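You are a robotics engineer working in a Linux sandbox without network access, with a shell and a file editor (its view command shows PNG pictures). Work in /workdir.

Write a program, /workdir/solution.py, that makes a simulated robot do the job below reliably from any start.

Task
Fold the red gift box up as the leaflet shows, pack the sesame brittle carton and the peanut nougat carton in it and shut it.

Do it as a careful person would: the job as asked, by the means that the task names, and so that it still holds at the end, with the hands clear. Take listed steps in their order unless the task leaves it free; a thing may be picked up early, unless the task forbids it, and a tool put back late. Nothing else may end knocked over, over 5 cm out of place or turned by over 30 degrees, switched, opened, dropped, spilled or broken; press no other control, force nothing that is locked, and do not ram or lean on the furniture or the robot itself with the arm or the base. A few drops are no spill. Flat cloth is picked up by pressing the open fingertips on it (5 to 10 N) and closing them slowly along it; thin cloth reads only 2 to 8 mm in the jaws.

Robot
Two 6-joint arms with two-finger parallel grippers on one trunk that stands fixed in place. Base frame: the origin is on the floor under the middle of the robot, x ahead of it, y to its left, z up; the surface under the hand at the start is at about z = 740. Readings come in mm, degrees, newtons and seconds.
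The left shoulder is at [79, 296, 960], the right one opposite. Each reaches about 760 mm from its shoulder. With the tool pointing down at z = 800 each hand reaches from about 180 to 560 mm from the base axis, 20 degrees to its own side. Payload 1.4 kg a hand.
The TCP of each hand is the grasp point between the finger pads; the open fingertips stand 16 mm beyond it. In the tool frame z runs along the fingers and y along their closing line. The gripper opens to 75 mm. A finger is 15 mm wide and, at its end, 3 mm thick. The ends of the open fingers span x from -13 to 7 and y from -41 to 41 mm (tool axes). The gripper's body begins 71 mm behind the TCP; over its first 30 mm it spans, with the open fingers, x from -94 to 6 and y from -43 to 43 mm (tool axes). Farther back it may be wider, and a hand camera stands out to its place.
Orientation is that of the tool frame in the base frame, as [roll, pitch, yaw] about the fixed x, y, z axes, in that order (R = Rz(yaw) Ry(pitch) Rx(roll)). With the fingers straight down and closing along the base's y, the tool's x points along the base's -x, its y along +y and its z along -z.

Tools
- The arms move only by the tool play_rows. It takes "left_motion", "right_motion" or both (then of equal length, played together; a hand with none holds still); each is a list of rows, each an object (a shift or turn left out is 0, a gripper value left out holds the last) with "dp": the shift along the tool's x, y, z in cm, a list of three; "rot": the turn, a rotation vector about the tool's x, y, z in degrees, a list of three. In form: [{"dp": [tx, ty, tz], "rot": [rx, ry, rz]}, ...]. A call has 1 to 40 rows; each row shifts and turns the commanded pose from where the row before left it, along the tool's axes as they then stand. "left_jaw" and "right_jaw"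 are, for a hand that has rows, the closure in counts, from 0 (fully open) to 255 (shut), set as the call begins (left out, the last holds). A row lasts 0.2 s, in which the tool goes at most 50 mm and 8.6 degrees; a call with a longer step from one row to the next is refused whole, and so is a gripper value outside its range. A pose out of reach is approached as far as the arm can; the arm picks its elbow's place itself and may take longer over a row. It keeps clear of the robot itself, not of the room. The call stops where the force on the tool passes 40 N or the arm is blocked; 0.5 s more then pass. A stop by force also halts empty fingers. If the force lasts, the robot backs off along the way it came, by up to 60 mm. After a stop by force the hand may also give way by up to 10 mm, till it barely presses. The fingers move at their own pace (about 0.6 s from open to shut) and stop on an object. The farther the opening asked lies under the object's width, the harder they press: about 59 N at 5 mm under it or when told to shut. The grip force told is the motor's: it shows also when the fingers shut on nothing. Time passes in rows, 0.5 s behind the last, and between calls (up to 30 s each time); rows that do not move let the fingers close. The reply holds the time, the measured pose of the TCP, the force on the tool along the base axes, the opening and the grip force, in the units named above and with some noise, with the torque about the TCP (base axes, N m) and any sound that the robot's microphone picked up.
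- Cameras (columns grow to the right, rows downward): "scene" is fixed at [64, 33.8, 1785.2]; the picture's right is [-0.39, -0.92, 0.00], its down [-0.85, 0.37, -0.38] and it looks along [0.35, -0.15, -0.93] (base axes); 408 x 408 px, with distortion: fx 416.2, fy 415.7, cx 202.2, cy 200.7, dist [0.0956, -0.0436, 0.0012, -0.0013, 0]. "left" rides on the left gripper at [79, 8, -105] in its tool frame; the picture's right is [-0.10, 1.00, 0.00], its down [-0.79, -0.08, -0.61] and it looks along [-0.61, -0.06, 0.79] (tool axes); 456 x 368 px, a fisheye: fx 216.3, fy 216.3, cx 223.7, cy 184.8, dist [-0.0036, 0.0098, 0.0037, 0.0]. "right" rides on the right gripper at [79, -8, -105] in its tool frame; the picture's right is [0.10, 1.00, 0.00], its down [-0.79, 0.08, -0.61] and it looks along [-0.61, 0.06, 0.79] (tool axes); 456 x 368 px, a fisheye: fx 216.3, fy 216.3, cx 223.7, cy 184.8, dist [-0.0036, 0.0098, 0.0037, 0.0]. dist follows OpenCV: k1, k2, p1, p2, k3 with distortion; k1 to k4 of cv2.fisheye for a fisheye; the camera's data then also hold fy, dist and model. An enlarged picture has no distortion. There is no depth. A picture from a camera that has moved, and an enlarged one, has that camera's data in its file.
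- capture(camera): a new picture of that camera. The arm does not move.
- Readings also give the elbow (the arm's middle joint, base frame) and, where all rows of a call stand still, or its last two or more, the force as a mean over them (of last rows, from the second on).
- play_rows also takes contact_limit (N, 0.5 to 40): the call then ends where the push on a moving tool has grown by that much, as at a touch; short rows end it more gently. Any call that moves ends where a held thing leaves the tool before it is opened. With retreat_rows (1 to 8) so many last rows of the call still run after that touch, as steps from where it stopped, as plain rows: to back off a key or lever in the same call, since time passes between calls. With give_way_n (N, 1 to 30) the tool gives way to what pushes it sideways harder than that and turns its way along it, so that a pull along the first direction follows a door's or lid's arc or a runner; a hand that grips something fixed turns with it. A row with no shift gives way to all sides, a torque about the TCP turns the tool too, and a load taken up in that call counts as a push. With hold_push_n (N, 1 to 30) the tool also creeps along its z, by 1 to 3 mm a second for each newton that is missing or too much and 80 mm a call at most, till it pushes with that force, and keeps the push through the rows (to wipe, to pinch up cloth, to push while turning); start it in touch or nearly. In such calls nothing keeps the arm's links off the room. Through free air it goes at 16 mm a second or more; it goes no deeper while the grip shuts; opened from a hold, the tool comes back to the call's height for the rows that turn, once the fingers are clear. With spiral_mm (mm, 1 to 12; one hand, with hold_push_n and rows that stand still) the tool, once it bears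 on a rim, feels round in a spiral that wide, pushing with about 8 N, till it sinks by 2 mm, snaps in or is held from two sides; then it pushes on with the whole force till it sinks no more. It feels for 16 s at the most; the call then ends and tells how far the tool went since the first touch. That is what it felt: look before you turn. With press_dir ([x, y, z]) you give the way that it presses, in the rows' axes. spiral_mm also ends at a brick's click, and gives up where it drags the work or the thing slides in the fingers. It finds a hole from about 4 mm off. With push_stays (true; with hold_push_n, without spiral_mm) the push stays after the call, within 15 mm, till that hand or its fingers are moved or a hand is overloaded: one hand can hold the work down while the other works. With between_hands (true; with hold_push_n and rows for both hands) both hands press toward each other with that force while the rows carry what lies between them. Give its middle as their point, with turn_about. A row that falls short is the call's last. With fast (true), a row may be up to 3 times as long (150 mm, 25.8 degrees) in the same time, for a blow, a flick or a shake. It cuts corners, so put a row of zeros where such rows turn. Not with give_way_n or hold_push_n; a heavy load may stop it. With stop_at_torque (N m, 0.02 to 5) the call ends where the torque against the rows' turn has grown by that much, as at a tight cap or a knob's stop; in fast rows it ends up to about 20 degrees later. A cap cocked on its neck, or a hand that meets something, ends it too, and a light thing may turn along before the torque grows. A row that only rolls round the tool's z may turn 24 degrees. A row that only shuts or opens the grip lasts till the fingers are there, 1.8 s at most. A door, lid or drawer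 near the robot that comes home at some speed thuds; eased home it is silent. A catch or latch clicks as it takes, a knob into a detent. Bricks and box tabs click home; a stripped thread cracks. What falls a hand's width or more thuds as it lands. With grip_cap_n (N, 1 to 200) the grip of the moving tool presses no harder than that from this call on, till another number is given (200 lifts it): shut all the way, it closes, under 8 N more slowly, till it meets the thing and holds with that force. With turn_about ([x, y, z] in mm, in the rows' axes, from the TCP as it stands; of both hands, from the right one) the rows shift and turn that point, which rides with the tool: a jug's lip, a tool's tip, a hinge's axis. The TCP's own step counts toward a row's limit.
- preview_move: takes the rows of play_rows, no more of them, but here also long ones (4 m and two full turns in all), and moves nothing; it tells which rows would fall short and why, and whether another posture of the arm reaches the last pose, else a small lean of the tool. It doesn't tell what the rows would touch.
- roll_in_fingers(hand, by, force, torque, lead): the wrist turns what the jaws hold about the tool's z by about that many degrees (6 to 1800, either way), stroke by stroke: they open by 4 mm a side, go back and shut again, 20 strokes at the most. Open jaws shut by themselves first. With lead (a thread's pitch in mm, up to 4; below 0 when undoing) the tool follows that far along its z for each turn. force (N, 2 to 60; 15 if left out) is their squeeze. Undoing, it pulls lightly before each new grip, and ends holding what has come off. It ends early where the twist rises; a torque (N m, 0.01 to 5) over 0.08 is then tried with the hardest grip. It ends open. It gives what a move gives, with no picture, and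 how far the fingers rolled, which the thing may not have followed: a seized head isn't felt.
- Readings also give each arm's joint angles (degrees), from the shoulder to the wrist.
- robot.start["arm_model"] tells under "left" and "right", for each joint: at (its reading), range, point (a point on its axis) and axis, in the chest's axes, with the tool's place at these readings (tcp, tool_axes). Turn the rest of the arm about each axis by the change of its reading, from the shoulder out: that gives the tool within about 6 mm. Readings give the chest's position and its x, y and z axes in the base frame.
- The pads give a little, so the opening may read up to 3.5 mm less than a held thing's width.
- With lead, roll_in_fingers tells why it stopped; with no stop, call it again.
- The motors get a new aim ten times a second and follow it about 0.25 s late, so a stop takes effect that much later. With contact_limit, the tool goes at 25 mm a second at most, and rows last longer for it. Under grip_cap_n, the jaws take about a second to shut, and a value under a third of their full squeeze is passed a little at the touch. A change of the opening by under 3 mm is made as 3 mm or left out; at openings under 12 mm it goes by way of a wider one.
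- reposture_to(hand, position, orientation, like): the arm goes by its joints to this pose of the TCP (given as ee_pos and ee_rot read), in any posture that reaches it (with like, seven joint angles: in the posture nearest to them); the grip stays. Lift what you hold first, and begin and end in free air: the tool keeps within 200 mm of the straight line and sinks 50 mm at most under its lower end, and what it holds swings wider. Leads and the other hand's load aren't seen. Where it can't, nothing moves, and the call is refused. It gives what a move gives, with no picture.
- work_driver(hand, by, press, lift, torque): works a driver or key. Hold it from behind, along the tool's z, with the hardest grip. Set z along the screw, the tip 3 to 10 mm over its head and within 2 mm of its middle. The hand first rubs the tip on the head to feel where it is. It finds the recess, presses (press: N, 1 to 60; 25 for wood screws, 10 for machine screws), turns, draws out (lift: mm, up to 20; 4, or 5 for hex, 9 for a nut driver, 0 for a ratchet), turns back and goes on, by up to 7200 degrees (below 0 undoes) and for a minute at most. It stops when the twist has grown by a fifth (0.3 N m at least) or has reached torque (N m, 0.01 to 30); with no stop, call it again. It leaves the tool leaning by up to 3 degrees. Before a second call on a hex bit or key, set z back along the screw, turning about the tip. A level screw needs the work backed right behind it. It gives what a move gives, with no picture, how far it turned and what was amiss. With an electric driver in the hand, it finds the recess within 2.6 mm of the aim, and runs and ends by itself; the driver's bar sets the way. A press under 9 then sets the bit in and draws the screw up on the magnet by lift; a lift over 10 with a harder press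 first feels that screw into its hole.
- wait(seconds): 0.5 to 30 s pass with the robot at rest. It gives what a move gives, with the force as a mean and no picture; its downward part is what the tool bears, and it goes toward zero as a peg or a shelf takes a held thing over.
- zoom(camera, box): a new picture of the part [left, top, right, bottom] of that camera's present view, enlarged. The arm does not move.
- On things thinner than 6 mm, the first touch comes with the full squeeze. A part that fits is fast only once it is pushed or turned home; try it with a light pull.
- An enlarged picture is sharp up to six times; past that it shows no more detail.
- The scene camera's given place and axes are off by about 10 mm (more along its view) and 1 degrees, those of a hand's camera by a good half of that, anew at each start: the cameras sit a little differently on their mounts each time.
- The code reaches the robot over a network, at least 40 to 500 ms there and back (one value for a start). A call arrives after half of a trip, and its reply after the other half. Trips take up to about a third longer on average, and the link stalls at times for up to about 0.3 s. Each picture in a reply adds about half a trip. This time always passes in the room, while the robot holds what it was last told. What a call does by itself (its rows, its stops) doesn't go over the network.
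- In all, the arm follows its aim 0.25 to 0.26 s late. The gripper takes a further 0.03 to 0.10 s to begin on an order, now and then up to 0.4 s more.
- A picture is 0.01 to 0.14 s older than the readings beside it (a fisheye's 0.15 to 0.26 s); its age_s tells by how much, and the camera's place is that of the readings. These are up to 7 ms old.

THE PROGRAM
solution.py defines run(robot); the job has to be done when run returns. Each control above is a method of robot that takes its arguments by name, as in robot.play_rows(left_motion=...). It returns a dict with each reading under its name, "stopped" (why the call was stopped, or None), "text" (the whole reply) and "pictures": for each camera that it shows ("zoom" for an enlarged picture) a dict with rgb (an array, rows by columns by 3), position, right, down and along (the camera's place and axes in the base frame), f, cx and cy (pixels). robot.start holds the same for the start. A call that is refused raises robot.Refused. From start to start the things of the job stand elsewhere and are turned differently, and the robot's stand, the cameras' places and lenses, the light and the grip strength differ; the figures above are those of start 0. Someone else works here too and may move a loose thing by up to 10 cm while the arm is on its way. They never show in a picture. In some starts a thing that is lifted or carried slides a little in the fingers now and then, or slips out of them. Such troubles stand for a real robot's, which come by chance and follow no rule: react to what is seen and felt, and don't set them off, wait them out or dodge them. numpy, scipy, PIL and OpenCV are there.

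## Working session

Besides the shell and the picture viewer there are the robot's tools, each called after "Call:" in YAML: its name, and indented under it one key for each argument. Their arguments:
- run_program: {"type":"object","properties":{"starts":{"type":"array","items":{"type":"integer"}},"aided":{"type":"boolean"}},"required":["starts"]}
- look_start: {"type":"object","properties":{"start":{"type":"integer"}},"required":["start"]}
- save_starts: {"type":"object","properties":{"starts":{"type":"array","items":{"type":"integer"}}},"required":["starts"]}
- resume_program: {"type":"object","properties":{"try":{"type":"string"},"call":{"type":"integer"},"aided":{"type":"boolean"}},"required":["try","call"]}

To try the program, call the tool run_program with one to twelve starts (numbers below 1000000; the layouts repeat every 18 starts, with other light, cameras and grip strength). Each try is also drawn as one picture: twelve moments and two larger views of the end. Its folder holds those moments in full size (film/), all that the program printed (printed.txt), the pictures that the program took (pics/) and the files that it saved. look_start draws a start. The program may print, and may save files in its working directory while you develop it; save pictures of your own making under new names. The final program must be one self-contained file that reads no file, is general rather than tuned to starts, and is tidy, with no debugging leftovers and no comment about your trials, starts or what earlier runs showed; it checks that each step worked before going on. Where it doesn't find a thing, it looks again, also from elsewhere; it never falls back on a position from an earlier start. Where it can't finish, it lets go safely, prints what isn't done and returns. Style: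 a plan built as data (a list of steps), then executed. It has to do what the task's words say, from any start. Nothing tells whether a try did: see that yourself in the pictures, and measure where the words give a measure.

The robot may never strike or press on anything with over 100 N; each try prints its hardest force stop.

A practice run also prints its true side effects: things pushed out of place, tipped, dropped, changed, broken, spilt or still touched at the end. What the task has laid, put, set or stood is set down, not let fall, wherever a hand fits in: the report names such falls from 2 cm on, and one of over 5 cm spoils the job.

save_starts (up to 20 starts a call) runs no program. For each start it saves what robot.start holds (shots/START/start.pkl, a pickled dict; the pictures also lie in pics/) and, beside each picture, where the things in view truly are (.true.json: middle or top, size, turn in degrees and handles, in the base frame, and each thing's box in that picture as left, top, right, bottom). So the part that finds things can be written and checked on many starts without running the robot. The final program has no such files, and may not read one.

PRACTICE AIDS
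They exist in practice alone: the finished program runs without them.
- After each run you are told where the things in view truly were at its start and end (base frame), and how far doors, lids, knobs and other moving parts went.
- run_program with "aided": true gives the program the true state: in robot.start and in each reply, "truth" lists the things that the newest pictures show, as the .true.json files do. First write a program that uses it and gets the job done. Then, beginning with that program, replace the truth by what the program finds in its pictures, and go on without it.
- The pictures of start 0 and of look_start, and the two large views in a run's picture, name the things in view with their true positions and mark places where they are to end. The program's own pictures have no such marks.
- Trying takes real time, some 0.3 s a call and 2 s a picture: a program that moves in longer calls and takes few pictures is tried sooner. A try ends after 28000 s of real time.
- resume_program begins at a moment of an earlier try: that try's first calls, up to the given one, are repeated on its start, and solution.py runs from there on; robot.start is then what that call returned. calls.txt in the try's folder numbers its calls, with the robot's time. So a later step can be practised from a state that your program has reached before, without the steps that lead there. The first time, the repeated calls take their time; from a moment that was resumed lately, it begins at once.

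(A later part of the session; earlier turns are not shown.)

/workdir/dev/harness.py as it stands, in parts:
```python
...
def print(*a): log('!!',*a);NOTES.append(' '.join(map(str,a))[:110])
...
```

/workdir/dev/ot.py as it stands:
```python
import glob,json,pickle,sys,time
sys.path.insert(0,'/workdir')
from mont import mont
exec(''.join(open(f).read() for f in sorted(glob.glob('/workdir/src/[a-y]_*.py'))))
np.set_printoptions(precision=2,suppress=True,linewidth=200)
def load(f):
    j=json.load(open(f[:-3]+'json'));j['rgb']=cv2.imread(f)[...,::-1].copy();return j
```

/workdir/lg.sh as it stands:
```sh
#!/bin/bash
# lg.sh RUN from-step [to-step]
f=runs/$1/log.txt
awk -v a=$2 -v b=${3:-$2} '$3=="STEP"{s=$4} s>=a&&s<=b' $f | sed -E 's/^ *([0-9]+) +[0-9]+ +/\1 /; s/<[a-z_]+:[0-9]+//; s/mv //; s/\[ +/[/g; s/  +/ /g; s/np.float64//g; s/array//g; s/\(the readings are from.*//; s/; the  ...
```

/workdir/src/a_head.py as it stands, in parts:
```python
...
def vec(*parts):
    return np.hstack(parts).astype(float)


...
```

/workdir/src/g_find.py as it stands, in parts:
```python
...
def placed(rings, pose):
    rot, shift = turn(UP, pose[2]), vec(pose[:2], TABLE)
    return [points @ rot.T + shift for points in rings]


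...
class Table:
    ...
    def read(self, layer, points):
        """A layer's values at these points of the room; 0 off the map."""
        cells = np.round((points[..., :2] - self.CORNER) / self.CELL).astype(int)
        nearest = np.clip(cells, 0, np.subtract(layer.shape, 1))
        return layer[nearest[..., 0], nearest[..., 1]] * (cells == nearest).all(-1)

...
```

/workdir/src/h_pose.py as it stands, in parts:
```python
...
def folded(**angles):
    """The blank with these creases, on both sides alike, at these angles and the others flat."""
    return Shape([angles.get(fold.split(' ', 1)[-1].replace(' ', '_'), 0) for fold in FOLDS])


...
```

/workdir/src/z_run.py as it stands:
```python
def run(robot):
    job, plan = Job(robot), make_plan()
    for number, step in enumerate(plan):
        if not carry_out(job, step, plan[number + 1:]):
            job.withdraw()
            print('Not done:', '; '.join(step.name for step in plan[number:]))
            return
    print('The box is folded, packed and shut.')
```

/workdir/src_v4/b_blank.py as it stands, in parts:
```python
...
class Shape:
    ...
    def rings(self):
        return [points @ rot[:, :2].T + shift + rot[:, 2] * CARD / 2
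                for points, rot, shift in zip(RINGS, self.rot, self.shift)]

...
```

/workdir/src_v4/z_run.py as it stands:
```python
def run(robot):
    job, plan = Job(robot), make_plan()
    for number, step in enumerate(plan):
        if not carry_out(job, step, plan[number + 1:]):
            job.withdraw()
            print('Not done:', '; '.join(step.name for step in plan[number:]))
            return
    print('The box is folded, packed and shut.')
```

```bash
cd /workdir && cat src/a_head.py src/h_pose.py src/f_rig.py
```

```text
"""Folds the red gift box from its flat blank, packs the two cartons and shuts the lid.

Lengths are in mm and angles in degrees. The box frame has its origin in the middle of the box's floor,
on the table, with y toward the lid and z up.
"""
from collections import Counter, namedtuple
from functools import cached_property, partial
from itertools import combinations, product

import cv2
import numpy as np
from scipy.spatial.transform import Rotation

HANDS = ('left', 'right')
TABLE = 740.0
UP = np.array([0.0, 0.0, 1.0])


class Setback(Exception):
    """Something did not go as planned; the step may be tried again."""


def vec(*parts):
    return np.hstack(parts).astype(float)


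def unit(v):
    return v / (np.linalg.norm(v, axis=-1, keepdims=True) + 1e-12)


def turn(axis, degrees):
    x, y, z = axis
    k = np.array([[0, -z, y], [z, 0, -x], [-y, x, 0]])
    a = np.radians(degrees)
    return np.eye(3) + np.sin(a) * k + (1 - np.cos(a)) * k @ k


def matrix(rotvec):
    return turn(unit(np.asarray(rotvec, float)), np.linalg.norm(rotvec))


def rotvec(rot):
    return np.degrees(Rotation.from_matrix(rot).as_rotvec())


def wrap(angle, period=360):
    return (angle + period / 2) % period - period / 2


def cos(degrees):
    return np.cos(np.radians(degrees))


def sin(degrees):
    return np.sin(np.radians(degrees))


def tool(heading, lean_x=0.0, lean_y=0.0):
    """Fingers down with the camera toward heading, then the wrist leaned toward x and y."""
    return matrix([-lean_y, lean_x, 0]) @ turn(UP, heading) @ np.diag([1.0, -1.0, -1.0])


# ---------------------------------------------------------------- where the hands go
# All in the box frame and written for the right hand; the left hand takes the mirror image.

WATCH = aim((150, -40, 150), -20, (35, -12))
OTHER_WATCH = aim((170, -70, 190), -60, (10, -15))
SURVEY = [aim((200, -40, 210), -90), aim((190, 10, 190), -65, (10, -18))]
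OUTWARD = aim((370, 10, 210), -90)
CLOSE_VIEWS = [aim((40, -40, 150), -70), aim((60, -60, 110), -10, (20, 0)),
               aim((10, -50, 110), -120, (5, -20)), aim((30, 0, 100), -50, (25, -20))]
BESIDE_LID = aim((170, 100, 100), -80, (25, -20))
ASIDE = aim((260, -50, 190), -70, (10, -5))
BESIDE_BOX = shifted(ASIDE, x=-30, z=-40)


def folded(**angles):
    """The blank with these creases, on both sides alike, at these angles and the others flat."""
    return Shape([angles.get(fold.split(' ', 1)[-1].replace(' ', '_'), 0) for fold in FOLDS])


def keyed(keys, at):
    """The row of a table at this value of its first column."""
    keys = np.array(keys, float)
    return np.array([np.interp(at, keys[:, 0], column) for column in keys.T[1:]])


def touching(shape, name, waypoint, opening=0.0, sides=(-1, 1)):
    """The waypoint, shifted square to a panel till the fingers just touch the panel's outer face."""
    i = NAMES.index(name)
    points = ((fingers(opening, sides) - waypoint[9:]) @ tool(*waypoint[3:6]).T + waypoint[:3] - shape.shift[i]) @ shape.rot[i]
    over = within(OUTLINES[i], points[:, :2])
    return shifted(waypoint, *-shape.normal(name) * points[over, 2].max()) if over.any() else waypoint


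def pinching(shape, name, at, bearing, force=(0, 0, 0), point=TIP):
    """The fingers either side of a panel at a point of it, coming from this bearing on the flat blank."""
    rot = shape.rot[NAMES.index(name)] @ turn(UP, bearing) @ np.array([[0, 0, -1], [-1, 0, 0], [0, 1, 0]])
    return aim_axes(shape.place(name, (*at, CARD / 2)), rot, force, point)


def pinning(at, heading, lean):
    """Both open fingertips on the flat card, the hand leaning toward its camera."""
    lean = lean * vec(cos(heading), sin(heading))
    return aim(vec(at, 1), heading, lean, point=lowest(heading, lean))


ON_LID = pinning((48, 165), -35, 30)
ON_SIDE_WALL = pinning((178, -5), 0, 32)


def spanning(finger, out, heading, lean, opening, tilt=0.0, force=0.0, share=1.0):
    """One fingertip on the card at a place and the other toward out, the hand tipped over the first by tilt.

    The first finger takes this share of the force.
    """
    lean = lean * vec(cos(heading), sin(heading))
    point = lowest(heading, lean)
    point[1] = (opening / 2 + 2) * (1 - 2 * share) * np.sign(tool(heading)[:, 1] @ out)
    rot = turn(np.cross(out, UP), tilt - 2) @ tool(heading, *lean)
    return aim_axes(finger + share * CARD * UP + (opening + 4) * (1 - share) * out, rot, -force * UP, point)


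def lid_lift(back, lid, wing, force=0.0):
    """The pinch on the wing by which the lid and the back wall are raised; it swivels as they rise."""
    shape = folded(back=back, lid=lid, wing=wing)
    bearing = np.interp(back, [0, 15, 30, 45, 60, 75], [-15, -12, 0, 15, 32, 48])
    return pinching(shape, 'right wing', (98, 166), bearing, force * shape.normal('back'), vec(0, 0, 8))


def lid_push(back):
    """The same pinch, keeping the lid about upright while the back wall leans into the box."""
    return lid_lift(back, np.interp(back, [70, 146, 163], [87, 103, 116]) - back, np.interp(back, [75, 109], [42, 17]))


def front_push(angle):
    shape = folded(front=angle)
    return aim(shape.place('front', (30, -99.5, -2)), 0, (10, -20), np.interp(angle, [30, 100], [1, 3]) * shape.normal('front'))


EAR_WAYS = {   # the ear's angle, the hand's heading and lean, and the angle to which the ear's wall gives
    'front': [(-10, -120, 30, 0, 88), (45, -105, 33, -8, 90), (90, -55, 33, -16, 87), (125, -28, 20, -8, 82),
              (160, -20, 5, -2, 78)],
    'back': [(-25, -108, 50, -24, 88), (55, -106, 48, -27, 88), (95, -88, 34, -37, 86), (125, -88, 10, -42, 80),
             (165, -88, -2, -42, 77)]}


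def ear_push(wall, angle):
    heading, lean_x, lean_y, upright = keyed(EAR_WAYS[wall], angle)
    shape, name = folded(**{wall: upright, wall + '_ear': angle}), f'right {wall} ear'
    way = 1 if wall == 'front' else -1
    force = np.interp(angle, [0, 90], [0.3, 1.2]) * vec(-sin(angle), way * cos(angle), 0)
    return touching(shape, name, aim(shape.place(name, (114.5, -way * 73.5, -4)), heading, (lean_x, lean_y), force))


def ear_pinch(back, ear, force=(0, 0, 0)):
    return pinching(folded(back=back, back_ear=ear), 'right back ear', (106, 86.5), 62, force)


def wall_pinch(y=-53.8, z=37.0, tilt=0.0):
    """The pinch on the front wall; tilt lifts the box's far side."""
    rot, pivot = turn((0, 1, 0), tilt), vec(78, 0, 0)
    return aim_axes(pivot + rot @ (vec(46, y, z) - pivot) + UP * tilt / 4, rot @ tool(0, 33, 0))


def side_hold(gap=0.0, force=0.0):
    """Both open fingertips against the upright side wall."""
    return aim((80 + gap, 0, 26), 0, (42, 0), (-force, 0, 0), vec(-4, 0, 16))


def side_push(outer, rest, force):
    """The shut fingers under the side wall; rest is the bend of its other two creases together."""
    shape = folded(outer=outer, top=rest / 2, inner=rest / 2)
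    lean = keyed([(8, 47, -18), (45, 40, -18), (90, 20, -20)], outer)
    start = aim(shape.place('right inner', (178, -18, -4)), -90, lean, force * shape.normal('right inner'))
    return touching(shape, 'right inner', start)


def side_roll(angle, outer=90.0, force=0.0):
    """The inner one of the open fingers behind the inner wall, which stands at this angle to the floor."""
    shape = folded(outer=outer, top=(angle - outer) / 2, inner=(angle - outer) / 2)
    lean = np.interp(angle, [45, 90, 150, 180, 220, 270], [30, 25, 20, 15, 11, 0]), -20
    start = aim(shape.place('right inner', (181, -20, -3)), -90, lean, force * shape.normal('right inner'), TIP + [0, 26.5, 0])
    return touching(shape, 'right inner', start, 50, (1,))


def side_squeeze(x=75.6, z=20.0, force=0.0):
    """The fingers astride the doubled side wall."""
    return aim((x, -20, z), -90, (0, -14), (0, 0, -force))


def wing_pinch(lid, wing, force=0.0):
    return pinching(folded(back=89.5, lid=lid, wing=wing), 'right wing', (101, 178), 24, (0, 0, -force))


def tuck_pinch(lid, tuck, force=0.0):
    return pinching(folded(back=89.5, lid=lid, tuck=tuck), 'tuck', (42, 244), 38, (0, 0, -force))


def lid_corner(lid, out=0.0, off=0.0, up=0.0, force=(0, 0, 0)):
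    """One finger behind the lid and the other, 50 mm ahead of it, on the wing."""
    shape = folded(back=89.5, lid=lid)
    rot = turn((1, 0, 0), np.interp(lid, [-15, 10, 50], [12, 15, 40])) @ tool(-135, 20, 20)
    start = aim_axes(shape.place('lid', (68.5, 175.6, 33)), rot, force, vec(6, -25, 16))
    return shifted(touching(shape, 'lid', start, 50, (1,)), *vec(out, 0, 0) + shape.rot[NAMES.index('lid')] @ vec(0, up, -off))


def ridge_span(tuck):
    """The opening of fingers that hold lid and tuck 32 mm either side of their crease."""
    return 64 * cos(tuck / 2) + CARD * sin(tuck / 2)


def ridge_grip(lid, tuck, lean, force=0.0):
    """The fingers astride the crease between lid and tuck."""
    rot = turn((1, 0, 0), lean) @ tool(0, 8, 0)
    at = folded(back=89.5, lid=lid, tuck=tuck).place('tuck', (25, 248.4, 0))
    return aim_axes(at, rot, (0, 0, -force), vec(5, ridge_span(tuck) / 2, 16))


def lid_press(lid, opening, force=0.0):
    """The rear one of the open fingers on the lid."""
    at = folded(back=89.5, lid=lid).place('lid', (15, 184.4, 0))
    return aim(at, 0, (8, 0), (0, 0, -force), vec(5, -opening / 2, 16))


# ---------------------------------------------------------------- moving and looking

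FINGER_END = np.array([6.0, 2.0, 15.5])      # as the hand's camera sees it; y counts from the finger's inner face


def aim(at, heading, lean=(0, 0), force=(0, 0, 0), point=TIP):
    """A waypoint: the tool's point is at this place and pushes with this force, the tool standing as tool() says."""
    return vec(at, heading, lean, force, point)


def aim_axes(at, rot, force=(0, 0, 0), point=TIP):
    """Like aim, for a tool whose axes are given."""
    back = -rot[:, 2]
    lean = unit(back[:2]) * np.degrees(np.arccos(np.clip(back[2], -1, 1)))
    upright = matrix([lean[1], -lean[0], 0]) @ rot
    return aim(at, np.degrees(np.arctan2(upright[1, 0], upright[0, 0])), lean, force, point)


def lowest(heading, lean=(0, 0), opening=0.0):
    """The point of the fingers' ends that comes down on the table first."""
    down = np.clip(-tool(heading, *lean)[2] * 20, -1, 1)
    return TIP + [5 * down[0], (2 + opening / 2) * down[1], 0]


def shifted(waypoint, x=0.0, y=0.0, z=0.0):
    return waypoint + vec(x, y, z, np.zeros(9))


def pushing(waypoint, force):
    return vec(waypoint[:6], force, waypoint[9:])


def backed_off(waypoint, mm):
    """The waypoint drawn back along the fingers, with no push."""
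    return pushing(shifted(waypoint, *-mm * tool(*waypoint[3:6])[:, 2]), np.zeros(3))


def in_room(hand, waypoint, frame):
    """A waypoint written for the right hand in a frame [x, y, yaw] on the table; the left takes its mirror image."""
    if hand == 'left':
        waypoint = waypoint * [-1, 1, 1, -1, -1, 1, -1, 1, 1, 1, -1, 1] + 180 * np.eye(12)[3]
    spin = turn(UP, frame[2])
    at, heading, lean, force, point = np.split(waypoint, [3, 4, 6, 9])
    return aim(spin @ at + vec(frame[:2], TABLE), heading + frame[2], spin[:2, :2] @ lean, spin @ force, point)


def as_rows(shift, spin, parts):
    """A shift and a turn of the tool as so many rows."""
    return [{'dp': (shift @ matrix(spin * k / parts) / (10 * parts)).tolist(), 'rot': (spin / parts).tolist()} for k in range(parts)]


class Rig:
    """The robot, moved along waypoints of its fingertips' true places."""

    def __init__(self, robot):
        self.robot, self.reading = robot, robot.start
        chest, axes = np.array(self.reading['chest position']), self.reading['chest axes']
        self.arms = {hand: Arm(self.reading['arm_model'][hand], chest, axes) for hand in HANDS}
        self.belief = Belief(self.arms)
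        self.sent, self.planned, self.force, self.lead, self.mount = {}, {}, {}, {}, {}
        self.clicks = 0             # how many have been heard
        self.working = HANDS        # the hands that were moved last
        self.unsure_fingers = {(hand, side): [] for hand in HANDS for side in (-1, 1)}      # where each has shown
        for hand in HANDS:
            self.take_over(hand)
            view, (p, rot) = View(self.reading['pictures'][hand]), self.sent[hand]
            self.mount[hand] = (view.place - p) @ rot, rot.T @ view.rot

    def call(self, control, **arguments):
        reply = getattr(self.robot, control)(**arguments)
        self.clicks += reply.get('text', '').count('click')
        if 'clock' in reply:
            self.reading = reply
        return reply

    def joints(self, hand):
        return np.array(self.reading[hand + '_joint angles'])[Arm.JOINTS]

    def take_over(self, hand):
        """Goes on from where the hand is read to be."""
        rot = Rotation.from_euler('xyz', self.reading[hand + '_ee_rot'], degrees=True).as_matrix()
        self.sent[hand] = np.array(self.reading[hand + '_ee_pos'], float), rot
        self.planned[hand], self.force[hand], self.lead[hand] = self.joints(hand), np.zeros(3), np.zeros(6)

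    def start_afresh(self, hand):
        """Makes the robot's aim for a hand and ours the same again, which a move that falls short puts apart."""
        lead = self.lead[hand]
        self.take_over(hand)
        self.lead[hand] = lead
        try:
            self.call('reposture_to', hand=hand, position=self.reading[hand + '_ee_pos'],
                      orientation=self.reading[hand + '_ee_rot'], like=self.reading[hand + '_joint angles'])
        except self.robot.Refused as refusal:
            print(f'the {hand} hand was not set afresh ({refusal})')

    def opening(self, hand):
        return self.reading[hand + '_opening']

    def felt(self, hand, point=TIP):
        """Where a point of the tool truly is in the box frame, mirrored for the left hand as its waypoints are."""
        side = 1 if hand == 'right' else -1
        p, rot, _, _ = self.arms[hand].true_chain(self.joints(hand), self.lead[hand])
        return self.belief.to_box(p + rot @ (point * [1, side, 1])) * [side, 1, 1]

    def off(self, hand, waypoint):
        """How far, on the level, the hand truly is from a waypoint in the box frame."""
        return (self.felt(hand, waypoint[9:]) - waypoint[:3]) * [1, 1, 0]

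    def natural(self, hand, at):
        """The heading at which this hand's wrist is not rolled."""
        x, y = self.arms[hand].points[0][:2] - at[:2]
        return np.degrees(np.arctan2(y, x)) % 360

    def present(self, hand, point=TIP):
        """The waypoint, in the room, that the hand was last sent to."""
        p, rot, _, _ = self.arms[hand].true_chain(self.planned[hand])
        return aim_axes(p + rot @ point, rot, self.force[hand], point)

    def posture(self, hand, waypoint, near=None):
        near = vec(30, 30, 90, 50, 90, 0) if near is None else near
        return self.arms[hand].solve(waypoint[:3], tool(*waypoint[3:6]), waypoint[9:], near)

    def ease(self, hand, waypoints, opening):
        """The least ease of the arm at these waypoints."""
        postures = (self.posture(hand, waypoint) for waypoint in waypoints)
        return min(self.arms[hand].ease(q, opening) if reached else -50 for q, reached in postures)

    def step(self, hand, waypoint, roughly):
        """The shift and turn that bring the hand to a waypoint, allowing for its soft and sticking joints."""
        arm = self.arms[hand]
        q, reached = self.posture(hand, waypoint, self.planned[hand])
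        if not reached and not roughly:
            raise Setback(f'the {hand} hand cannot reach {np.round(waypoint[:6])}')
        self.lead[hand] = np.clip(self.lead[hand] + (q - self.planned[hand]) / 0.1, -1, 1)
        self.planned[hand], self.force[hand] = q, waypoint[6:9]
        p, rot, points, axes = arm.chain(q)
        torque = np.cross(axes, p + rot @ waypoint[9:] - points) @ waypoint[6:9]
        q = q + torque / STIFFNESS + (STICTION + BACKLASH) * self.lead[hand]
        p, rot, _, _ = arm.chain(np.clip(q, *arm.range.T))
        (last_p, last_rot), self.sent[hand] = self.sent[hand], (p, rot)
        return (p - last_p) @ last_rot, rotvec(last_rot.T @ rot)

    def move(self, paths, speed=120, rest=0, jaws=None, roughly=False, may_slide=False, **options):
        """Moves each hand of paths through its waypoints (in the room), the hands keeping step.

        With roughly, poses that the joints do not allow are approached as nearly as they do.
        With may_slide, the move goes on to its last waypoints once if it stops, as where the card slips or jolts.
        """
        plans = {hand: [self.present(hand, path[0][9:])] + [w.copy() for w in path] for hand, path in paths.items()}
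        stages = max(map(len, plans.values()))
        for hand, plan in plans.items():
            plan += [plan[-1]] * (stages - len(plan))
            for w in plan:
                w[3] = self.natural(hand, w) + wrap(w[3] - self.natural(hand, w))
        kept = [dict(d) for d in (self.sent, self.planned, self.force, self.lead)]
        rows = {hand: [] for hand in plans}
        try:
            for k in range(1, stages):
                changes = [np.split(plan[k] - plan[k - 1], [3, 6, 9]) for plan in plans.values()]
                count = max(max(np.linalg.norm(shift) * 5 / speed, 1,
                                np.linalg.norm(spin) / min(5, speed / 8) + np.linalg.norm(force) / 2)
                            for shift, spin, force, _ in changes)
                for t in np.linspace(0, 1, int(np.ceil(count)) + 1)[1:]:
                    steps = [self.step(hand, plan[k - 1] + t * (plan[k] - plan[k - 1]), roughly) for hand, plan in plans.items()]
                    parts = 1 + int(max(max(np.linalg.norm(shift) / 48, np.linalg.norm(spin) / 8.4) for shift, spin in steps))
                    for hand, (shift, spin) in zip(plans, steps):
                        rows[hand] += as_rows(shift, spin, parts)
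        except Setback:
            self.sent, self.planned, self.force, self.lead = kept
            raise
        for hand, opening in (jaws or {}).items():
            options[hand + '_jaw'] = int(round(255 * (1 - opening / 75)))
        self.working, total = tuple(paths), len(next(iter(rows.values()))) + rest
        for first in range(0, total, 40):
            motions = {hand + '_motion': (r + [{}] * rest)[first:first + 40] for hand, r in rows.items()}
            try:
                reply = self.call('play_rows', **motions, **options)
            except self.robot.Refused as refusal:
                reply = {'stopped': f'refused: {refusal}'}
            if reply['stopped'] or 'out of reach' in reply['text']:
                for hand in HANDS:
                    self.take_over(hand) if reply['stopped'] else self.start_afresh(hand)
                if may_slide and reply['stopped']:
                    return self.move({hand: path[-1:] for hand, path in paths.items()}, speed, rest, **options)
                raise Setback(f'a move fell short ({reply["stopped"] or "out of reach"})')

    def go(self, paths, frame=None, **options):
        """Like move, with waypoints as in_room takes them; the frame is the box's unless given."""
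        frame = self.belief.pose if frame is None else frame
        self.move({hand: [in_room(hand, w, frame) for w in path] for hand, path in paths.items()}, **options)

    def jaws(self, openings, **options):
        self.move({hand: [self.present(hand)] for hand in openings}, jaws=openings, rest=4, **options)

    def shot(self, camera, box=None):
        """A new picture, or an enlarged part of one, with what is needed to place its camera."""
        if box is None:
            shot = View(self.call('capture', camera=camera)['pictures'][camera])
        else:
            shot = View(self.call('zoom', camera=camera, box=[int(v) for v in box])['pictures']['zoom'])
        shot.camera, shot.mount = camera, self.mount[camera]
        shot.q, shot.lead = self.joints(camera), self.lead[camera]
        shot.play = 0.5 + 0.15 * np.linalg.norm(self.force[camera])
        return shot

    def learn_fingers(self, whole):
        """Finds the ends of the open fingers in a shot's camera, and learns from each once two pictures agree on it."""
        for (hand, side), seen in list(self.unsure_fingers.items()):
            if hand != whole.camera:
                continue
            point = (FINGER_END + [0, 37.5, 0]) * [1, side, 1]
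            middle = whole.lens(self.belief.finger_ray(whole, point))
            close = self.shot(hand, vec(middle - [38, 34], middle + [38, 34]))
            ends = [close.lens(self.belief.finger_ray(close, point + [ahead, 0, 0])) for ahead in (0, 1)]
            pixel = finger_end(close, unit(ends[1] - ends[0]))
            if pixel is None or np.linalg.norm(pixel - ends[0]) > close.focal[0] / 7:
                continue
            ray = close.rays(pixel) @ close.rot
            if any(np.linalg.norm(ray - earlier) < 0.004 for earlier in seen):
                self.belief.learn_finger(close, point, pixel)
                del self.unsure_fingers[hand, side]
            seen.append(ray)
```

```bash
cd /workdir && cat dev/dry2.sh; cat dev/dry2.py 2>/dev/null | head -80; cat dev/harness.py; cat build.py; ls runs | tail -5
```

```text
python3 dev/dry.py $1 "${@:2}" | sed -E 's/(; )?[lr] (tip|finger)\/[a-z ]+=-?[0-9]+@[a-z_]+:[0-9]+//g' | grep -v '| $'
import pickle,base64,zlib,time,traceback,sys
np.set_printoptions(precision=1,suppress=True,linewidth=200)
JOINTS=False;TRUTH={};FRESH=set();CALLS=[0];LOOKS=[];LOG=open('log.txt','w');CLOCK=[0];NOTES=[]
def log(*a): LOG.write('%4d %4.0f '%(CALLS[0],CLOCK[0])+' '.join(map(str,a))+'\n');LOG.flush()
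_print=print
def print(*a): log('!!',*a);NOTES.append(' '.join(map(str,a))[:110])
def tname(n): return n.replace('red gift box ','').replace(' wall top',' top').replace(' wall','').replace('lid wing','wing').replace(' flap','').replace(' carton','')
def note(r):
    for t in r.get('truth',[]): TRUTH[tname(t['name'])]=t;FRESH.add(tname(t['name']))
def caller():
    f=sys._getframe(2);o=[]
    while f:
        if f.f_code.co_name not in('go','move','<dictcomp>','<listcomp>','call','jaws','shot','carry_out','run','both','look','hlook','seek') and 'self' in f.f_locals and isinstance(f.f_locals['self'],Bench): o.append('%s:%d'%(f.f_code.co_name,f.f_lineno))
        f=f.f_back
    return '<'.join(o[:2])
_call=Rig.call
def call(self,control,**kw):
    r=_call(self,control,**kw);CALLS[0]+=1;CLOCK[0]=r.get('clock',CLOCK[0])
    if control=='play_rows': FRESH.clear()
    note(r)
    if control=='play_rows':
        extra=[l[:160] for l in r['text'].split('\n') if l and not l.startswith(('left_','right_','clock','chest','left joints','right joints','stops so far'))]
        s=''
        for h in HANDS:
            if h+'_motion' in kw:
                w=self.present(h);R=turn(UP,self.belief.yaw);d=self.felt(h)*[1 if h=='right' else -1,1,1]-self.belief.to_box(w[:3])
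                s+=' %s%s d%s F%s o%.1f%s'%(h[0],self.belief.to_box(w[:3]).round().astype(int),d.round().astype(int),(vec(r[h+'_force'])@R).round().astype(int),r[h+'_opening'],' g%.0f'%r[h+'_grip_force'] if r[h+'_grip_force']>1.5 else '')
        log('  mv',caller(),s,r['stopped'] or '',extra or '')
        if PEEK and any(p in caller() for p in PEEK):
            r2=_call(self,'capture',camera='scene');CALLS[0]+=1;note(r2);log('     peek',tangles(),tbox(),*[(h[0],self.joints(h).round(),self.planned[h].round()) for h in HANDS if h+'_motion' in kw and JOINTS])
    return r
Rig.call=call
def short(n): return ''.join(w[0] for w in n.split()) if ' ' in n else n
def tangles(): return ' '.join(short(n)+'=%.0f'%TRUTH[n]['now'] for n in FOLDS if n in FRESH and abs(TRUTH[n]['now'])>0.7 and abs(TRUTH[n]['now']-90)>2.6)
def tbox():
    t=TRUTH.get('red gift box');return '' if 'red gift box' not in FRESH else '(%d %d %d%s)'%(*t['centre'][:2],t['yaw'],' tilt %d'%t['tilt'] if t['tilt'] else '')
def cmp(b):
    o=[]
    for n in FOLDS:
        a=b.angle(n);t=TRUTH[n]['now'] if n in FRESH else None
        if (t is not None and abs(t-a)>3) or(abs(a)>2 and abs(a-90)>3): o.append(short(n)+'=%.0f'%a+('' if t is None else '/%.0f'%t)+('*' if t is not None and abs(t-a)>5 else ''))
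    return ' '.join(o)
_shot=Rig.shot
def shot(self,camera,box=None):
    s=_shot(self,camera,box);s.call=CALLS[0];return s
Rig.shot=shot
def meta(s): return dict(call=s.call,camera=s.camera,mount=s.mount,play=s.play,q=s.q,lead=s.lead)
_match=match_box
def match_box(belief,shots,drift):
    rec=dict(mean=belief.mean.copy(),cov=belief.cov.copy(),drift=drift,shots=[meta(s) for s in shots],truth={n:TRUTH[n] for n in FRESH})
    share=_match(belief,shots,drift);LOOKS.append(rec);rec['after']=belief.mean.copy()
    log('  look',caller(),''.join(s.camera[0] for s in shots),'%.2f'%share,belief.pose,tbox(),cmp(belief));return share
_seek=seek_carton
def seek_carton(shots,name,table,screens):
    r=_seek(shots,name,table,screens);t=TRUTH.get(name) if name in FRESH or len(shots)>2 else None
    if 'check_cartons'in caller() and 'find_carton' not in caller() and not(r and t and np.linalg.norm(r[0][:2]-t['centre'][:2])>25): return r
    log('  carton',caller(),name[:6],len(shots),r and(r[0],r[1][2]),t and(t['centre'],t['yaw'],t['tilt']));return r
def flat(o): return {k:v for k,v in o.__dict__.items() if k not in('rig','belief','arms','robot','go','table','place','shots')}
def checkpoint(job,k):
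    rig=job.rig;d=flat(rig);d['reading']={k:v for k,v in rig.reading.items() if k not in('pictures','truth')}
    pickle.dump(dict(step=k,calls=CALLS[0],rig=d,belief=flat(rig.belief),arms={h:flat(a) for h,a in rig.arms.items()},job=flat(job),table=job.table.__dict__),open('ck_%02d.pkl'%k,'wb'))
def restore(robot):
    global UNTIL
    _,UNTIL,state=min(STATES,key=lambda s:np.abs(vec(robot.start['left_joint angles'],robot.start['right_joint angles'])-s[0]).sum())
    d=pickle.loads(zlib.decompress(base64.b64decode(state)))
    rig=Rig.__new__(Rig);rig.__dict__.update(d['rig']);rig.robot=robot;rig.__dict__.setdefault('clicks',0);rig.__dict__.setdefault('working',HANDS);rig.arms={}
    for h in HANDS: a=rig.arms[h]=Arm.__new__(Arm);a.__dict__.update(d['arms'][h]);a.__dict__.setdefault('range',a.__dict__.get('limits'))
    b=rig.belief=Belief.__new__(Belief);b.__dict__.update(d['belief']);b.arms=rig.arms;b.__dict__.setdefault('free',np.ones(len(FOLDS),bool))
    for h in HANDS: rig.arms[h].error=b.mean[b.ARM[h]]
    job=Job.__new__(Job);job.__dict__.update(d['job']);job.rig,job.belief,job.go=rig,b,rig.go;job.shots=[];job.__dict__.setdefault('unfinished',Counter());job.__dict__.setdefault('packed',set(CARTONS[:max(0,d['step']-14)]))
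    job.table=Table.__new__(Table);job.table.__dict__.update(d['table']);CALLS[0]=d['calls'];note(robot.start);T=job.table;T.__dict__.setdefault('x',40+4.*np.arange(185));T.__dict__.setdefault('aside',np.abs(-560+4*np.arange(280))>130)
    if T.free.shape[1]==235: T.free,T.top=[np.pad(np.pad(a,((0,0),(40,0)),mode='edge'),((0,0),(0,5))) for a in(T.free,T.top)]
    return job,d['step']
def run(robot):
    note(robot.start);job,k0=restore(robot) if STATES and robot.start['clock']>1 else(Job(robot),0);plan=make_plan();k=k0;ok=True;t0=time.time()
    try:
        for k in range(k0,min(len(plan),UNTIL)):
            step=plan[k];log('STEP',k,step.name);n=[0]
            def counted(job,act=step.action):
                n[0]+=1
                if n[0]>1: NOTES.append('again %d'%k);log('!! again',step.name)
                return act(job)
            ok=carry_out(job,step._replace(action=counted),plan[k+1:])
            if not ok: job.withdraw();break
            checkpoint(job,k+1)
            if k==0: log('table',job.table.front,job.table.back);cv2.imwrite('map.png',np.dstack([job.table.free*255]*2+[job.table.top*255])[::-1,::-1])
            if step.name in globals().get('AFTER',{}): AFTER[step.name](job)
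    except Exception: ok=False;log(traceback.format_exc());NOTES.append(traceback.format_exc()[-300:])
    pickle.dump((LOOKS,{h:a.__dict__ for h,a in job.rig.arms.items()}),open('looks.pkl','wb'))
    log('END',ok,k);_print('OK' if ok else 'FAILED','step',k,'t=%.0f real=%.0f'%(CLOCK[0],time.time()-t0),' | '.join(NOTES)[:700])
import sys,glob,base64,zlib,pickle,argparse
a=argparse.ArgumentParser();a.add_argument('mode');a.add_argument('--ck',default='');a.add_argument('--until',type=int,default=99);a.add_argument('--peek',default='');a.add_argument('--extra');a=a.parse_args()
s=''.join(open(f).read() for f in sorted(glob.glob('/workdir/src/[a-y]_*.py')))
if a.mode=='final': s+=open('/workdir/src/z_run.py').read()
else:
    cks=[]
    for c in filter(None,a.ck.split(',')):
        r,k=c.split(':');k,*u=k.split('-');f=glob.glob('/workdir/runs/%s/ck_%02d.pkl'%(r,int(k)))[0];ck=open(f,'rb').read();d=pickle.loads(ck);print('resume',f.split('/')[-2],'call',d['calls'])
        R=d['rig']['reading'];cks.append((list(map(float,list(R['left_joint angles'])+list(R['right_joint angles']))),int(u[0]) if u else a.until,base64.b64encode(zlib.compress(ck))))
    s+='UNTIL=%d;PEEK=%r\nSTATES=%r\n'%(a.until,[p for p in a.peek.split(',') if p],cks)
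    s+=open('/workdir/dev/harness.py').read()
    for e in filter(None,(a.extra or '').split(',')): s+=open('/workdir/dev/%s.py'%e).read()
compile(s,'solution.py','exec');open('/workdir/solution.py','w').write(s)
080_start654321
080_start700031
080_start777777
080_start800044
080_start900058
```

```bash
cd /workdir && cat dev/dry.py; cat src/d_arm.py | sed -n 1,104p; W=190 ./lg.sh 080_start800044 0 400 | grep -v '  mv' | cut -c1-200 | tail -40
```

```text
exec(open('/workdir/dev/ot.py').read());exec(open('/workdir/dev/clear.py').read())
class Fake:
    start=pickle.load(open('/workdir/shots/14/start.pkl','rb'))
    class Refused(Exception): pass
LOG=[];OP={h:75 for h in HANDS};TH=[1.5]
def call(self,control,**k):
    for h in HANDS:
        if h+'_jaw' in k: OP[h]=max(TH[0],75*(1-k[h+'_jaw']/255))
        self.reading[h+'_opening']=OP[h];self.reading[h+'_grip_force']=50
    self.clicks+=k.get('grip_cap_n')==7;self.reading['text']='click';self.reading['stopped']=None;return self.reading
Rig.call=call;Rig.start_afresh=lambda *a:None
_j=Rig.joints
Rig.joints=lambda s,h:s.planned[h] if h in s.planned else _j(s,h)
_row=Rig.step;CMD={h:{} for h in HANDS};ROWS={h:[] for h in HANDS}
def row(s,h,w,ro):
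    r=_row(s,h,w,ro);ROWS[h].append(s.planned[h].copy());a=s.arms[h];q=s.planned[h];p,R,P,Z=a.chain(q);CMD[h][tuple(q)]=np.clip(q+np.cross(Z,p+R@w[9:]-P)@w[6:9]/STIFFNESS,*a.limits.T)
    if np.linalg.norm(r[0])>50 or np.linalg.norm(r[1])>8.6: print('   LONG ROW',h,np.round(w[:6]),np.linalg.norm(r[0]),np.linalg.norm(r[1]))
    return r
Rig.step=row
_move=Rig.move
def move(s,paths,**k):
    for h in HANDS: ROWS[h]=[]
    _move(s,paths,**k);n=max(map(len,ROWS.values()));f=sys._getframe(1)
    while f.f_code.co_name in('go','both','carry','jaws','<dictcomp>','attempt'): f=f.f_back
    for i in range(n): LOG.append(('%s:%d'%(f.f_code.co_name,f.f_lineno),{h:(ROWS[h][i] if ROWS[h] else s.planned[h],OP[h]) for h in HANDS},list(paths)))
Rig.move=move
def look(s,hands=HANDS,drift=2,expect=None,spread=1):
    for f,a in(expect or {}).items(): s.belief.assume(f,a,1)
    s.moved=0;return [None]
Job.look=look;Rig.shot=lambda *a:None;Rig.learn_fingers=lambda *a:None;Belief.put_in_room=lambda *a:None
def dry(x,y,yaw,only=None,lim=int(__import__("os").environ.get("LIM",6))):
    job=Job(Fake);b=job.belief;g=job.rig;print('=== box',x,y,yaw)
    for h in HANDS: g.arms[h].error[:]=0
    b.mean[b.BOX]=x-40*(yaw==0),y,yaw or -94;job.watch();C={CARTONS[0]:vec(x+150,y+175,0),CARTONS[1]:vec(x+120,y+240,0)}
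    job.cartons={n:(p,CARTON) for n,p in C.items()};globals()['seek_carton']=lambda s,n,t:(C[n],CARTON)
    def fc(n,shots=()): job.cartons[n]=(vec(x,y,0),CARTON);job.packed.add(n)
    job.find_carton=fc
    PLAN=make_plan()
    for st in PLAN[1:]:
        if only and not any(o in n.name for o in only for n in PLAN[PLAN.index(st):]): break
        LOG.clear();S0=b.shape;TH[0]=38 if 'pack' in st.name else 59 if 'lift the f' in st.name else 51 if 'lift a w' in st.name else 1.5
        try:
            if yaw==0:
                goal=vec(min(st.place.x,x+26*(st.place.yaw<-100)) if b.angle('back')<9 else st.place.x,y,st.place.yaw);goal[0]=max(goal[0],x-100+st.place.inset) if x>390 else goal[0]
                if np.abs(goal-b.pose).max()>1: job.drag(goal);b.mean[b.BOX]=goal;job.watch()
            (b.assume('back',78,1) if 'roll the l' in st.name else 0);ex=st.action(job);job.watch();job.look(expect=ex)
        except Setback as e: print(st.name,'SETBACK',e);job.watch();continue
        if only and not any(o in st.name for o in only): continue
        S1=b.shape;W={}
        def put(k,v,tag):
            if v<W.get(k,(lim,))[0]: W[k]=(v,tag)
        for tag,Q,moving in LOG[::2]:
            Cl={h:cloud(g.arms[h],*Q[h],h) for h in HANDS};Cm={h:cloud(g.arms[h],CMD[h].get(tuple(Q[h][0]),Q[h][0]),Q[h][1],h) for h in HANDS}
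            d=min(hand_gap(Cl['left'],Cl['right']),hand_gap(Cm['left'],Cm['right']));put('hands',d[0]-12,tag+'(%s-%s)'%d[1:])
            for h in moving: d=body_gap(Cm[h]);put(h[0]+' BODY',d[0]-20,tag+'(%s)'%d[1])
            for h in moving:
                q=Q[h][0];L=g.arms[h].limits;r=np.minimum(q-L[:,0],L[:,1]-q);put(h[0]+' J%d'%(1+r.argmin()),r.min(),tag);put(h[0]+' ELBOW-35',q[2]-35,tag);put(h[0]+' 70-LAG',70-np.linalg.norm(g.arms[h].chain(q)[0]-g.arms[h].chain(CMD[h].get(tuple(q),q))[0]),tag)
                A,B=box_gaps(Cl[h],b,S0,lim),box_gaps(Cl[h],b,S1,lim)
                for k in A:
                    if k in B: put(h[0]+' %s/%s'%k,max(A[k],B[k]),tag)
        print(st.name,len(LOG),'|','; '.join('%s=%.0f@%s'%(k,*v) for k,v in W.items()),flush=True)
if __name__=='__main__':
    for a in sys.argv[1].split('/'): dry(*map(float,a.split(',')),only=sys.argv[2:])
# ---------------------------------------------------------------- the arms

TIP = np.array([1.0, 0.0, 16.0])                            # end of the shut fingers, in the tool frame
STIFFNESS = np.radians([80, 80, 80, 10, 10, 10]) * 1000     # N mm for each degree that a joint trails
STICTION = np.array([0.28, 0.85, 0.45, 0.52, 0.57, 0.42])   # degrees by which a moving joint trails
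BACKLASH = np.array([0.18, 0.05, 0.03, 0.08, 0.06, 0.04])
SAG = np.array([0.0, 0.054, 0.138, 0.2, 0.6, 0.0]) / 1000   # degrees unseen by the motor, for each N mm
FINGER_BACK = ring(np.array([(6.5, -62), (6.5, 16), (-4, 16), (-14, 2), (-30, -18), (-48, -34), (-65, -43), (-90, -50)]), 2)
FINGER_THICKNESS = np.interp(-FINGER_BACK[:, 1], [-16, 0, 15, 35, 55, 70], [3, 5.5, 8, 15, 23, 24])
HOUSING = np.array([(85, 0, -121, 22), *product([-44], [0], (-110, -150, -190), [20]),     # balls: x, y, z and radius
                    *product((-88, -44, 1), (-37, 0, 37), (-68, -95), [0])])
TRUNK_FRONT, TRUNK_HEIGHTS = 157, (790, 858)                # the part of the robot that stands out toward the table
# What a start changes: joint offsets, shift and tilt of the arm's base, shift and tilt of the camera.
ARM_ERROR = vec(np.zeros(9), -0.15, -0.9, np.zeros(7))
ARM_SPREAD = vec(1, 1, 1, 4, 1.5, 2.5, [15] * 3, 0.3, 0.3, 0.1, [8] * 3, [0.6] * 3)


def fingers(opening, sides=(-1, 1)):
    """Points all round the fingers, in the tool frame."""
    return np.vstack([np.c_[FINGER_BACK[:, 0], side * (opening / 2 + thick), FINGER_BACK[:, 1]]
                      for side in sides for thick in (0 * FINGER_THICKNESS, FINGER_THICKNESS)])


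class Arm:
    """One arm's kinematics, as its motors read them and as they truly are."""
    JOINTS = [0, 1, 3, 4, 5, 6]

    def __init__(self, model, chest, axes):
        axes = np.array(axes, float).T
        self.zero = np.array(model['at'])[self.JOINTS]
        self.range = np.array(model['range'])[self.JOINTS] + [1.0, -1.0]
        self.points = np.array(model['point'])[self.JOINTS] @ axes.T + chest
        self.axes = unit(np.array(model['axis'])[self.JOINTS] @ axes.T)
        self.tcp = axes @ model['tcp'] + chest
        self.tcp_rot = matrix(rotvec(axes @ np.array(model['tool_axes']).T))
        self.error = ARM_ERROR.copy()

    @property
    def limits(self):
        """The readings at which the joints are within their range, both as read and in truth."""
        return self.range - np.c_[np.minimum(self.error[:6], 0), np.maximum(self.error[:6], 0)]

    def chain(self, q):
        """The tool's place and axes, and a point and the axis of each joint."""
        rot, shift, points, axes = np.eye(3), np.zeros(3), [], []
        for axis, point, angle in zip(self.axes, self.points, q - self.zero):
            points.append(rot @ point + shift)
            axes.append(rot @ axis)
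            step = turn(axis, angle)
            rot, shift = rot @ step, shift + rot @ (point - step @ point)
        return rot @ self.tcp + shift, rot @ self.tcp_rot, np.array(points), np.array(axes)

    def sag(self, q):
        p, rot, points, axes = self.chain(q)
        masses = [((points[1] + points[2]) / 2, 1.3, 2), ((points[2] + points[3]) / 2, 1.0, 3), (points[4], 0.45, 4),
                  (points[5], 0.4, 5), (p + rot @ vec(-22, 0, -111), 0.85, 6)]
        torque = np.zeros(6)
        for centre, mass, joints in masses:
            torque[:joints] -= 9.81 * mass * np.cross(axes[:joints], centre - points[:joints])[:, 2]
        return SAG * torque

    def base(self):
        rot = matrix(self.error[9:12])
        return rot, self.points[0] - rot @ self.points[0] + self.error[6:9]

    def true_chain(self, q, lead=0.0):
        """Like chain, but in truth, for readings q of joints that last moved the way of lead."""
        p, rot, points, axes = self.chain(q + self.error[:6] + self.sag(q) - BACKLASH * lead)
        tilt, shift = self.base()
        return tilt @ p + shift, tilt @ rot, points @ tilt.T + shift, axes @ tilt.T

    def solve(self, p, rot, point, q):
        """The readings, searched from q, at which a point of the tool truly is at p and the tool has these axes.

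        Also returns whether the pose is reached; at a joint's limit the axes may be a little off.
        """
        tilt, shift = self.base()
        p, rot, bias = tilt.T @ (p - shift), tilt.T @ rot, self.error[:6] + self.sag(q)
        low, high = self.limits.T
        for lever in [200] * 25 + [15] * 10:
            at, now, points, axes = self.chain(q + bias)
            at = at + now @ point
            miss = vec(p - at, lever * np.radians(rotvec(rot @ now.T)))
            jac = np.vstack([np.cross(axes, at - points).T, lever * axes.T])
            free = np.ones(6, bool)
            for _ in range(2):
                step = np.linalg.solve((jac * free).T @ (jac * free) + lever / 8 * np.eye(6), (jac * free).T @ miss)
                free &= np.where(step > 0, q < high, q > low)
            q = np.clip(q + np.degrees(step * min(1, 0.4 / (np.abs(step).max() + 1e-9))), low, high)
            if np.abs(miss).max() < 0.05:
                break
        reached = np.linalg.norm(miss[:3]) < 2 and np.degrees(np.linalg.norm(miss[3:]) / lever) < 12
        return np.clip(q + bias - self.error[:6] - self.sag(q), low, high), reached

    def ease(self, q, opening):
        """How far a posture keeps from the joints' limits, a straight elbow and the trunk; below 0 it is too near."""
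        p, rot, _, _ = self.chain(q)
        balls = np.vstack([HOUSING, np.pad(fingers(opening), ((0, 0), (0, 1)))])
        x, _, z = (p + balls[:, :3] @ rot.T).T
        outside = np.c_[x - TRUNK_FRONT, np.maximum(TRUNK_HEIGHTS[0] - z, z - TRUNK_HEIGHTS[1])]
        gap = (np.linalg.norm(np.maximum(outside, 0), axis=1) - balls[:, 3]).min()
        return min(np.minimum(q - self.limits[:, 0], self.limits[:, 1] - q).min() - 4, (q[2] - 35) / 2, (gap - 18) / 2)


227 look check_unmoved:1276 r 1.00 [302.7 -24.6 232. ] (310 -25 -128) rw=10
228 prise:1664 r[-29 -82 9] d[1 0 -1] F[-3 -1 1] o74.9 
229 prise:1666 r[-30 -82 2] d[2 -1 0] F[1 1 10] o74.9 
230 prise:1668 r[-30 -82 2] d[2 -2 0] F[1 -1 8] o60.1 
231 prise:1670 r[-27 -84 2] d[1 -2 -1] F[0 0 10] o60.1 ["right hand out of reach, approached as far as the arm can: row 4 (row 4: the arm would meet the robot's body; short by 4.0 mm and 1.0
233 !! lift the front wall: a move fell short (out of reach)
234 withdraw:1333 r[-26 -87 1] d[-1 1 2] F[-2 1 0] o69.8 
235 withdraw:1334 r[-16 -88 50] d[1 0 -1] F[-3 -1 -1] o69.8 
236 withdraw:1335 r[-16 -88 160] d[1 1 -1] F[0 0 -2] o69.8 
237 watch:1238 l[-117 -102 150] d[0 0 1] F[-1 1 -1] o74.5 r[152 30 150] d[-1 0 3] F[-1 0 1] o74.9 
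241 look find_box:1286 lr 0.99 [300.4 -24. 232.1] (309 -24 -128) rw=10/11
241 !! again lift the front wall
242 make_way:1195 l[-224 -175 190] d[0 -1 -3] F[3 -2 -2] o74.5 
243 prise:1661 r[-29 -82 51] d[2 0 -2] F[3 1 -1] o74.9 
244 look check_unmoved:1276 r 0.99 [301.6 -24.1 232. ] (309 -24 -128) rw=10
245 prise:1664 r[-29 -82 9] d[0 0 0] F[-1 1 1] o74.9 
246 prise:1666 r[-29 -82 2] d[1 0 0] F[0 1 10] o74.9 
247 prise:1668 r[-29 -82 2] d[2 -2 0] F[1 0 8] o60.1 
248 prise:1670 r[-27 -84 2] d[0 -2 -1] F[-1 0 11] o60.1 ["right hand out of reach, approached as far as the arm can: row 3 (row 3: the arm would meet the robot's body; short by 3.0 mm and 1.
250 !! lift the front wall: a move fell short (out of reach)
251 withdraw:1333 r[-27 -86 1] d[-1 1 1] F[-2 0 0] o69.8 
252 withdraw:1334 r[-17 -88 50] d[1 0 -2] F[0 1 -1] o69.8 
253 withdraw:1335 r[-17 -88 160] d[1 1 -2] F[2 0 -2] o69.8 
254 watch:1238 l[-117 -102 150] d[1 0 2] F[-1 2 1] o74.5 r[152 30 150] d[-3 2 3] F[-2 0 1] o74.9 
258 look find_box:1286 lr 1.00 [299.5 -23.4 232.1] (309 -24 -128) rw=10/11
258 !! again lift the front wall
259 make_way:1195 l[-224 -174 190] d[0 -1 -2] F[2 -2 -1] o74.5 
260 prise:1661 r[-29 -82 51] d[1 -1 -2] F[3 0 1] o74.9 
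261 look check_unmoved:1276 r 0.99 [300.8 -23.6 232.1] (309 -24 -128) rw=10
262 prise:1664 r[-29 -82 9] d[1 -2 -1] F[-1 0 1] o74.9 
263 prise:1666 r[-30 -80 2] d[3 -1 -1] F[1 1 9] o74.9 
264 prise:1668 r[-30 -80 2] d[2 -1 0] F[0 -1 10] o59.3 g2 
265 prise:1670 r[-28 -81 2] d[0 -1 -1] F[0 0 12] o59.3 g2 ["right hand out of reach, approached as far as the arm can: row 4 (row 4: the arm would meet the robot's body; short by 4.0 mm and 
267 !! lift the front wall: a move fell short (out of reach)
268 withdraw:1333 r[-28 -82 1] d[-1 1 2] F[0 0 0] o69.4 
269 withdraw:1334 r[-18 -83 50] d[2 0 -2] F[-4 -1 -2] o69.0 
270 withdraw:1335 r[-18 -83 160] d[1 1 -1] F[1 0 -2] o69.0 
271 watch:1238 l[-117 -101 150] d[1 0 1] F[-2 1 0] o74.5 r[152 30 150] d[-2 1 3] F[-2 0 0] o74.9 
275 look find_box:1286 lr 1.00 [301.8 -25.4 231.8] (311 -25 -128) rw=10/12
275 END False 3
```

```bash
cd /workdir && python3 build.py final && cat > /tmp/e1.py <<'E'
exec(open('/workdir/dev/ot.py').read())
for yaw in range(-100,-165,-5):
    o=np.vstack(placed(folded().rings(),vec(0,0,yaw)));print(yaw,o[:,0].max().round(),o[:,0].min().round(), (552-12-o[:,0].max()).round())
E
python3 /tmp/e1.py; for p in 302,-24,-128 302,24,-128 293,0,-128 310,0,-128 315,0,-135 310,-24,-140 310,24,-140; do LIM=25 bash dev/dry2.sh $p "lift" & done; wait
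```

```text
-100 273.0 -124.0 267.0
-105 272.0 -131.0 268.0
-110 269.0 -136.0 271.0
-115 265.0 -141.0 275.0
-120 258.0 -144.0 282.0
-125 249.0 -152.0 291.0
-130 239.0 -164.0 301.0
-135 228.0 -173.0 312.0
-140 216.0 -182.0 324.0
-145 209.0 -189.0 331.0
-150 201.0 -195.0 339.0
-155 199.0 -199.0 341.0
-160 202.0 -202.0 338.0
=== box 302.0 -24.0 -128.0
lift a wing 107 | r J3=16@lift_wing:1685; l J4=25@make_way:1195; r BODY=13@prise:1661(cam); r 70-LAG=5@prise:1671; r J4=22@prise:1678
lift the front wall 91 | r BODY=-16@prise:1670(cam); r 70-LAG=3@prise:1676; r J3=24@watch:1238
=== box 315.0 0.0 -135.0
lift a wing 109 | r J3=16@lift_wing:1687; r BODY=14@prise:1661(cam); r 70-LAG=11@prise:1670; r J4=10@prise:1678
lift the front wall 91 | hands=7@prise:1678(finger-j5); r BODY=-4@prise:1670(cam); r 70-LAG=-7@prise:1676
=== box 302.0 24.0 -128.0
lift a wing 107 | r J3=19@lift_wing:1685; l J4=24@make_way:1195; r BODY=13@prise:1661(cam); r 70-LAG=7@prise:1671; r J4=12@prise:1678
lift the front wall 91 | l J4=25@make_way:1195; r BODY=-15@prise:1670(cam); hands=21@prise:1678(finger-j5); r 70-LAG=-7@prise:1676
=== box 293.0 0.0 -128.0
lift a wing 107 | r BODY=12@prise:1661(cam); r J3=15@lift_wing:1685; l J4=25@make_way:1195; r 70-LAG=7@prise:1671; r J4=18@prise:1678
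lift the front wall 91 | r BODY=-24@prise:1670(cam); r 70-LAG=-1@prise:1676; hands=24@prise:1678(finger-j5); r J3=24@watch:1238
=== box 310.0 24.0 -140.0
lift a wing 111 | r J3=17@lift_wing:1685; r BODY=-2@lift_wing:1685(finger); l J4=24@make_way:1195; r 70-LAG=19@prise:1671; r J4=7@prise:1678
lift the front wall 91 | l J4=25@make_way:1195; hands=2@prise:1678(finger-j5); r BODY=-8@prise:1670(cam); r 70-LAG=-15@prise:1676
=== box 310.0 0.0 -128.0
lift a wing 107 | r J3=18@lift_wing:1685; l J4=25@make_way:1195; r BODY=16@prise:1661(cam); r 70-LAG=5@prise:1671; r J4=17@prise:1678
lift the front wall 91 | r BODY=-8@prise:1670(cam); hands=19@prise:1678(finger-j5); r 70-LAG=-3@prise:1676
=== box 310.0 -24.0 -140.0
lift a wing 111 | r J3=12@lift_wing:1685; r BODY=-2@lift_wing:1685(finger); l J4=25@make_way:1195; r 70-LAG=16@prise:1671; r J4=16@prise:1678
lift the front wall 91 | r BODY=-9@prise:1670(cam); r 70-LAG=-4@prise:1676
```

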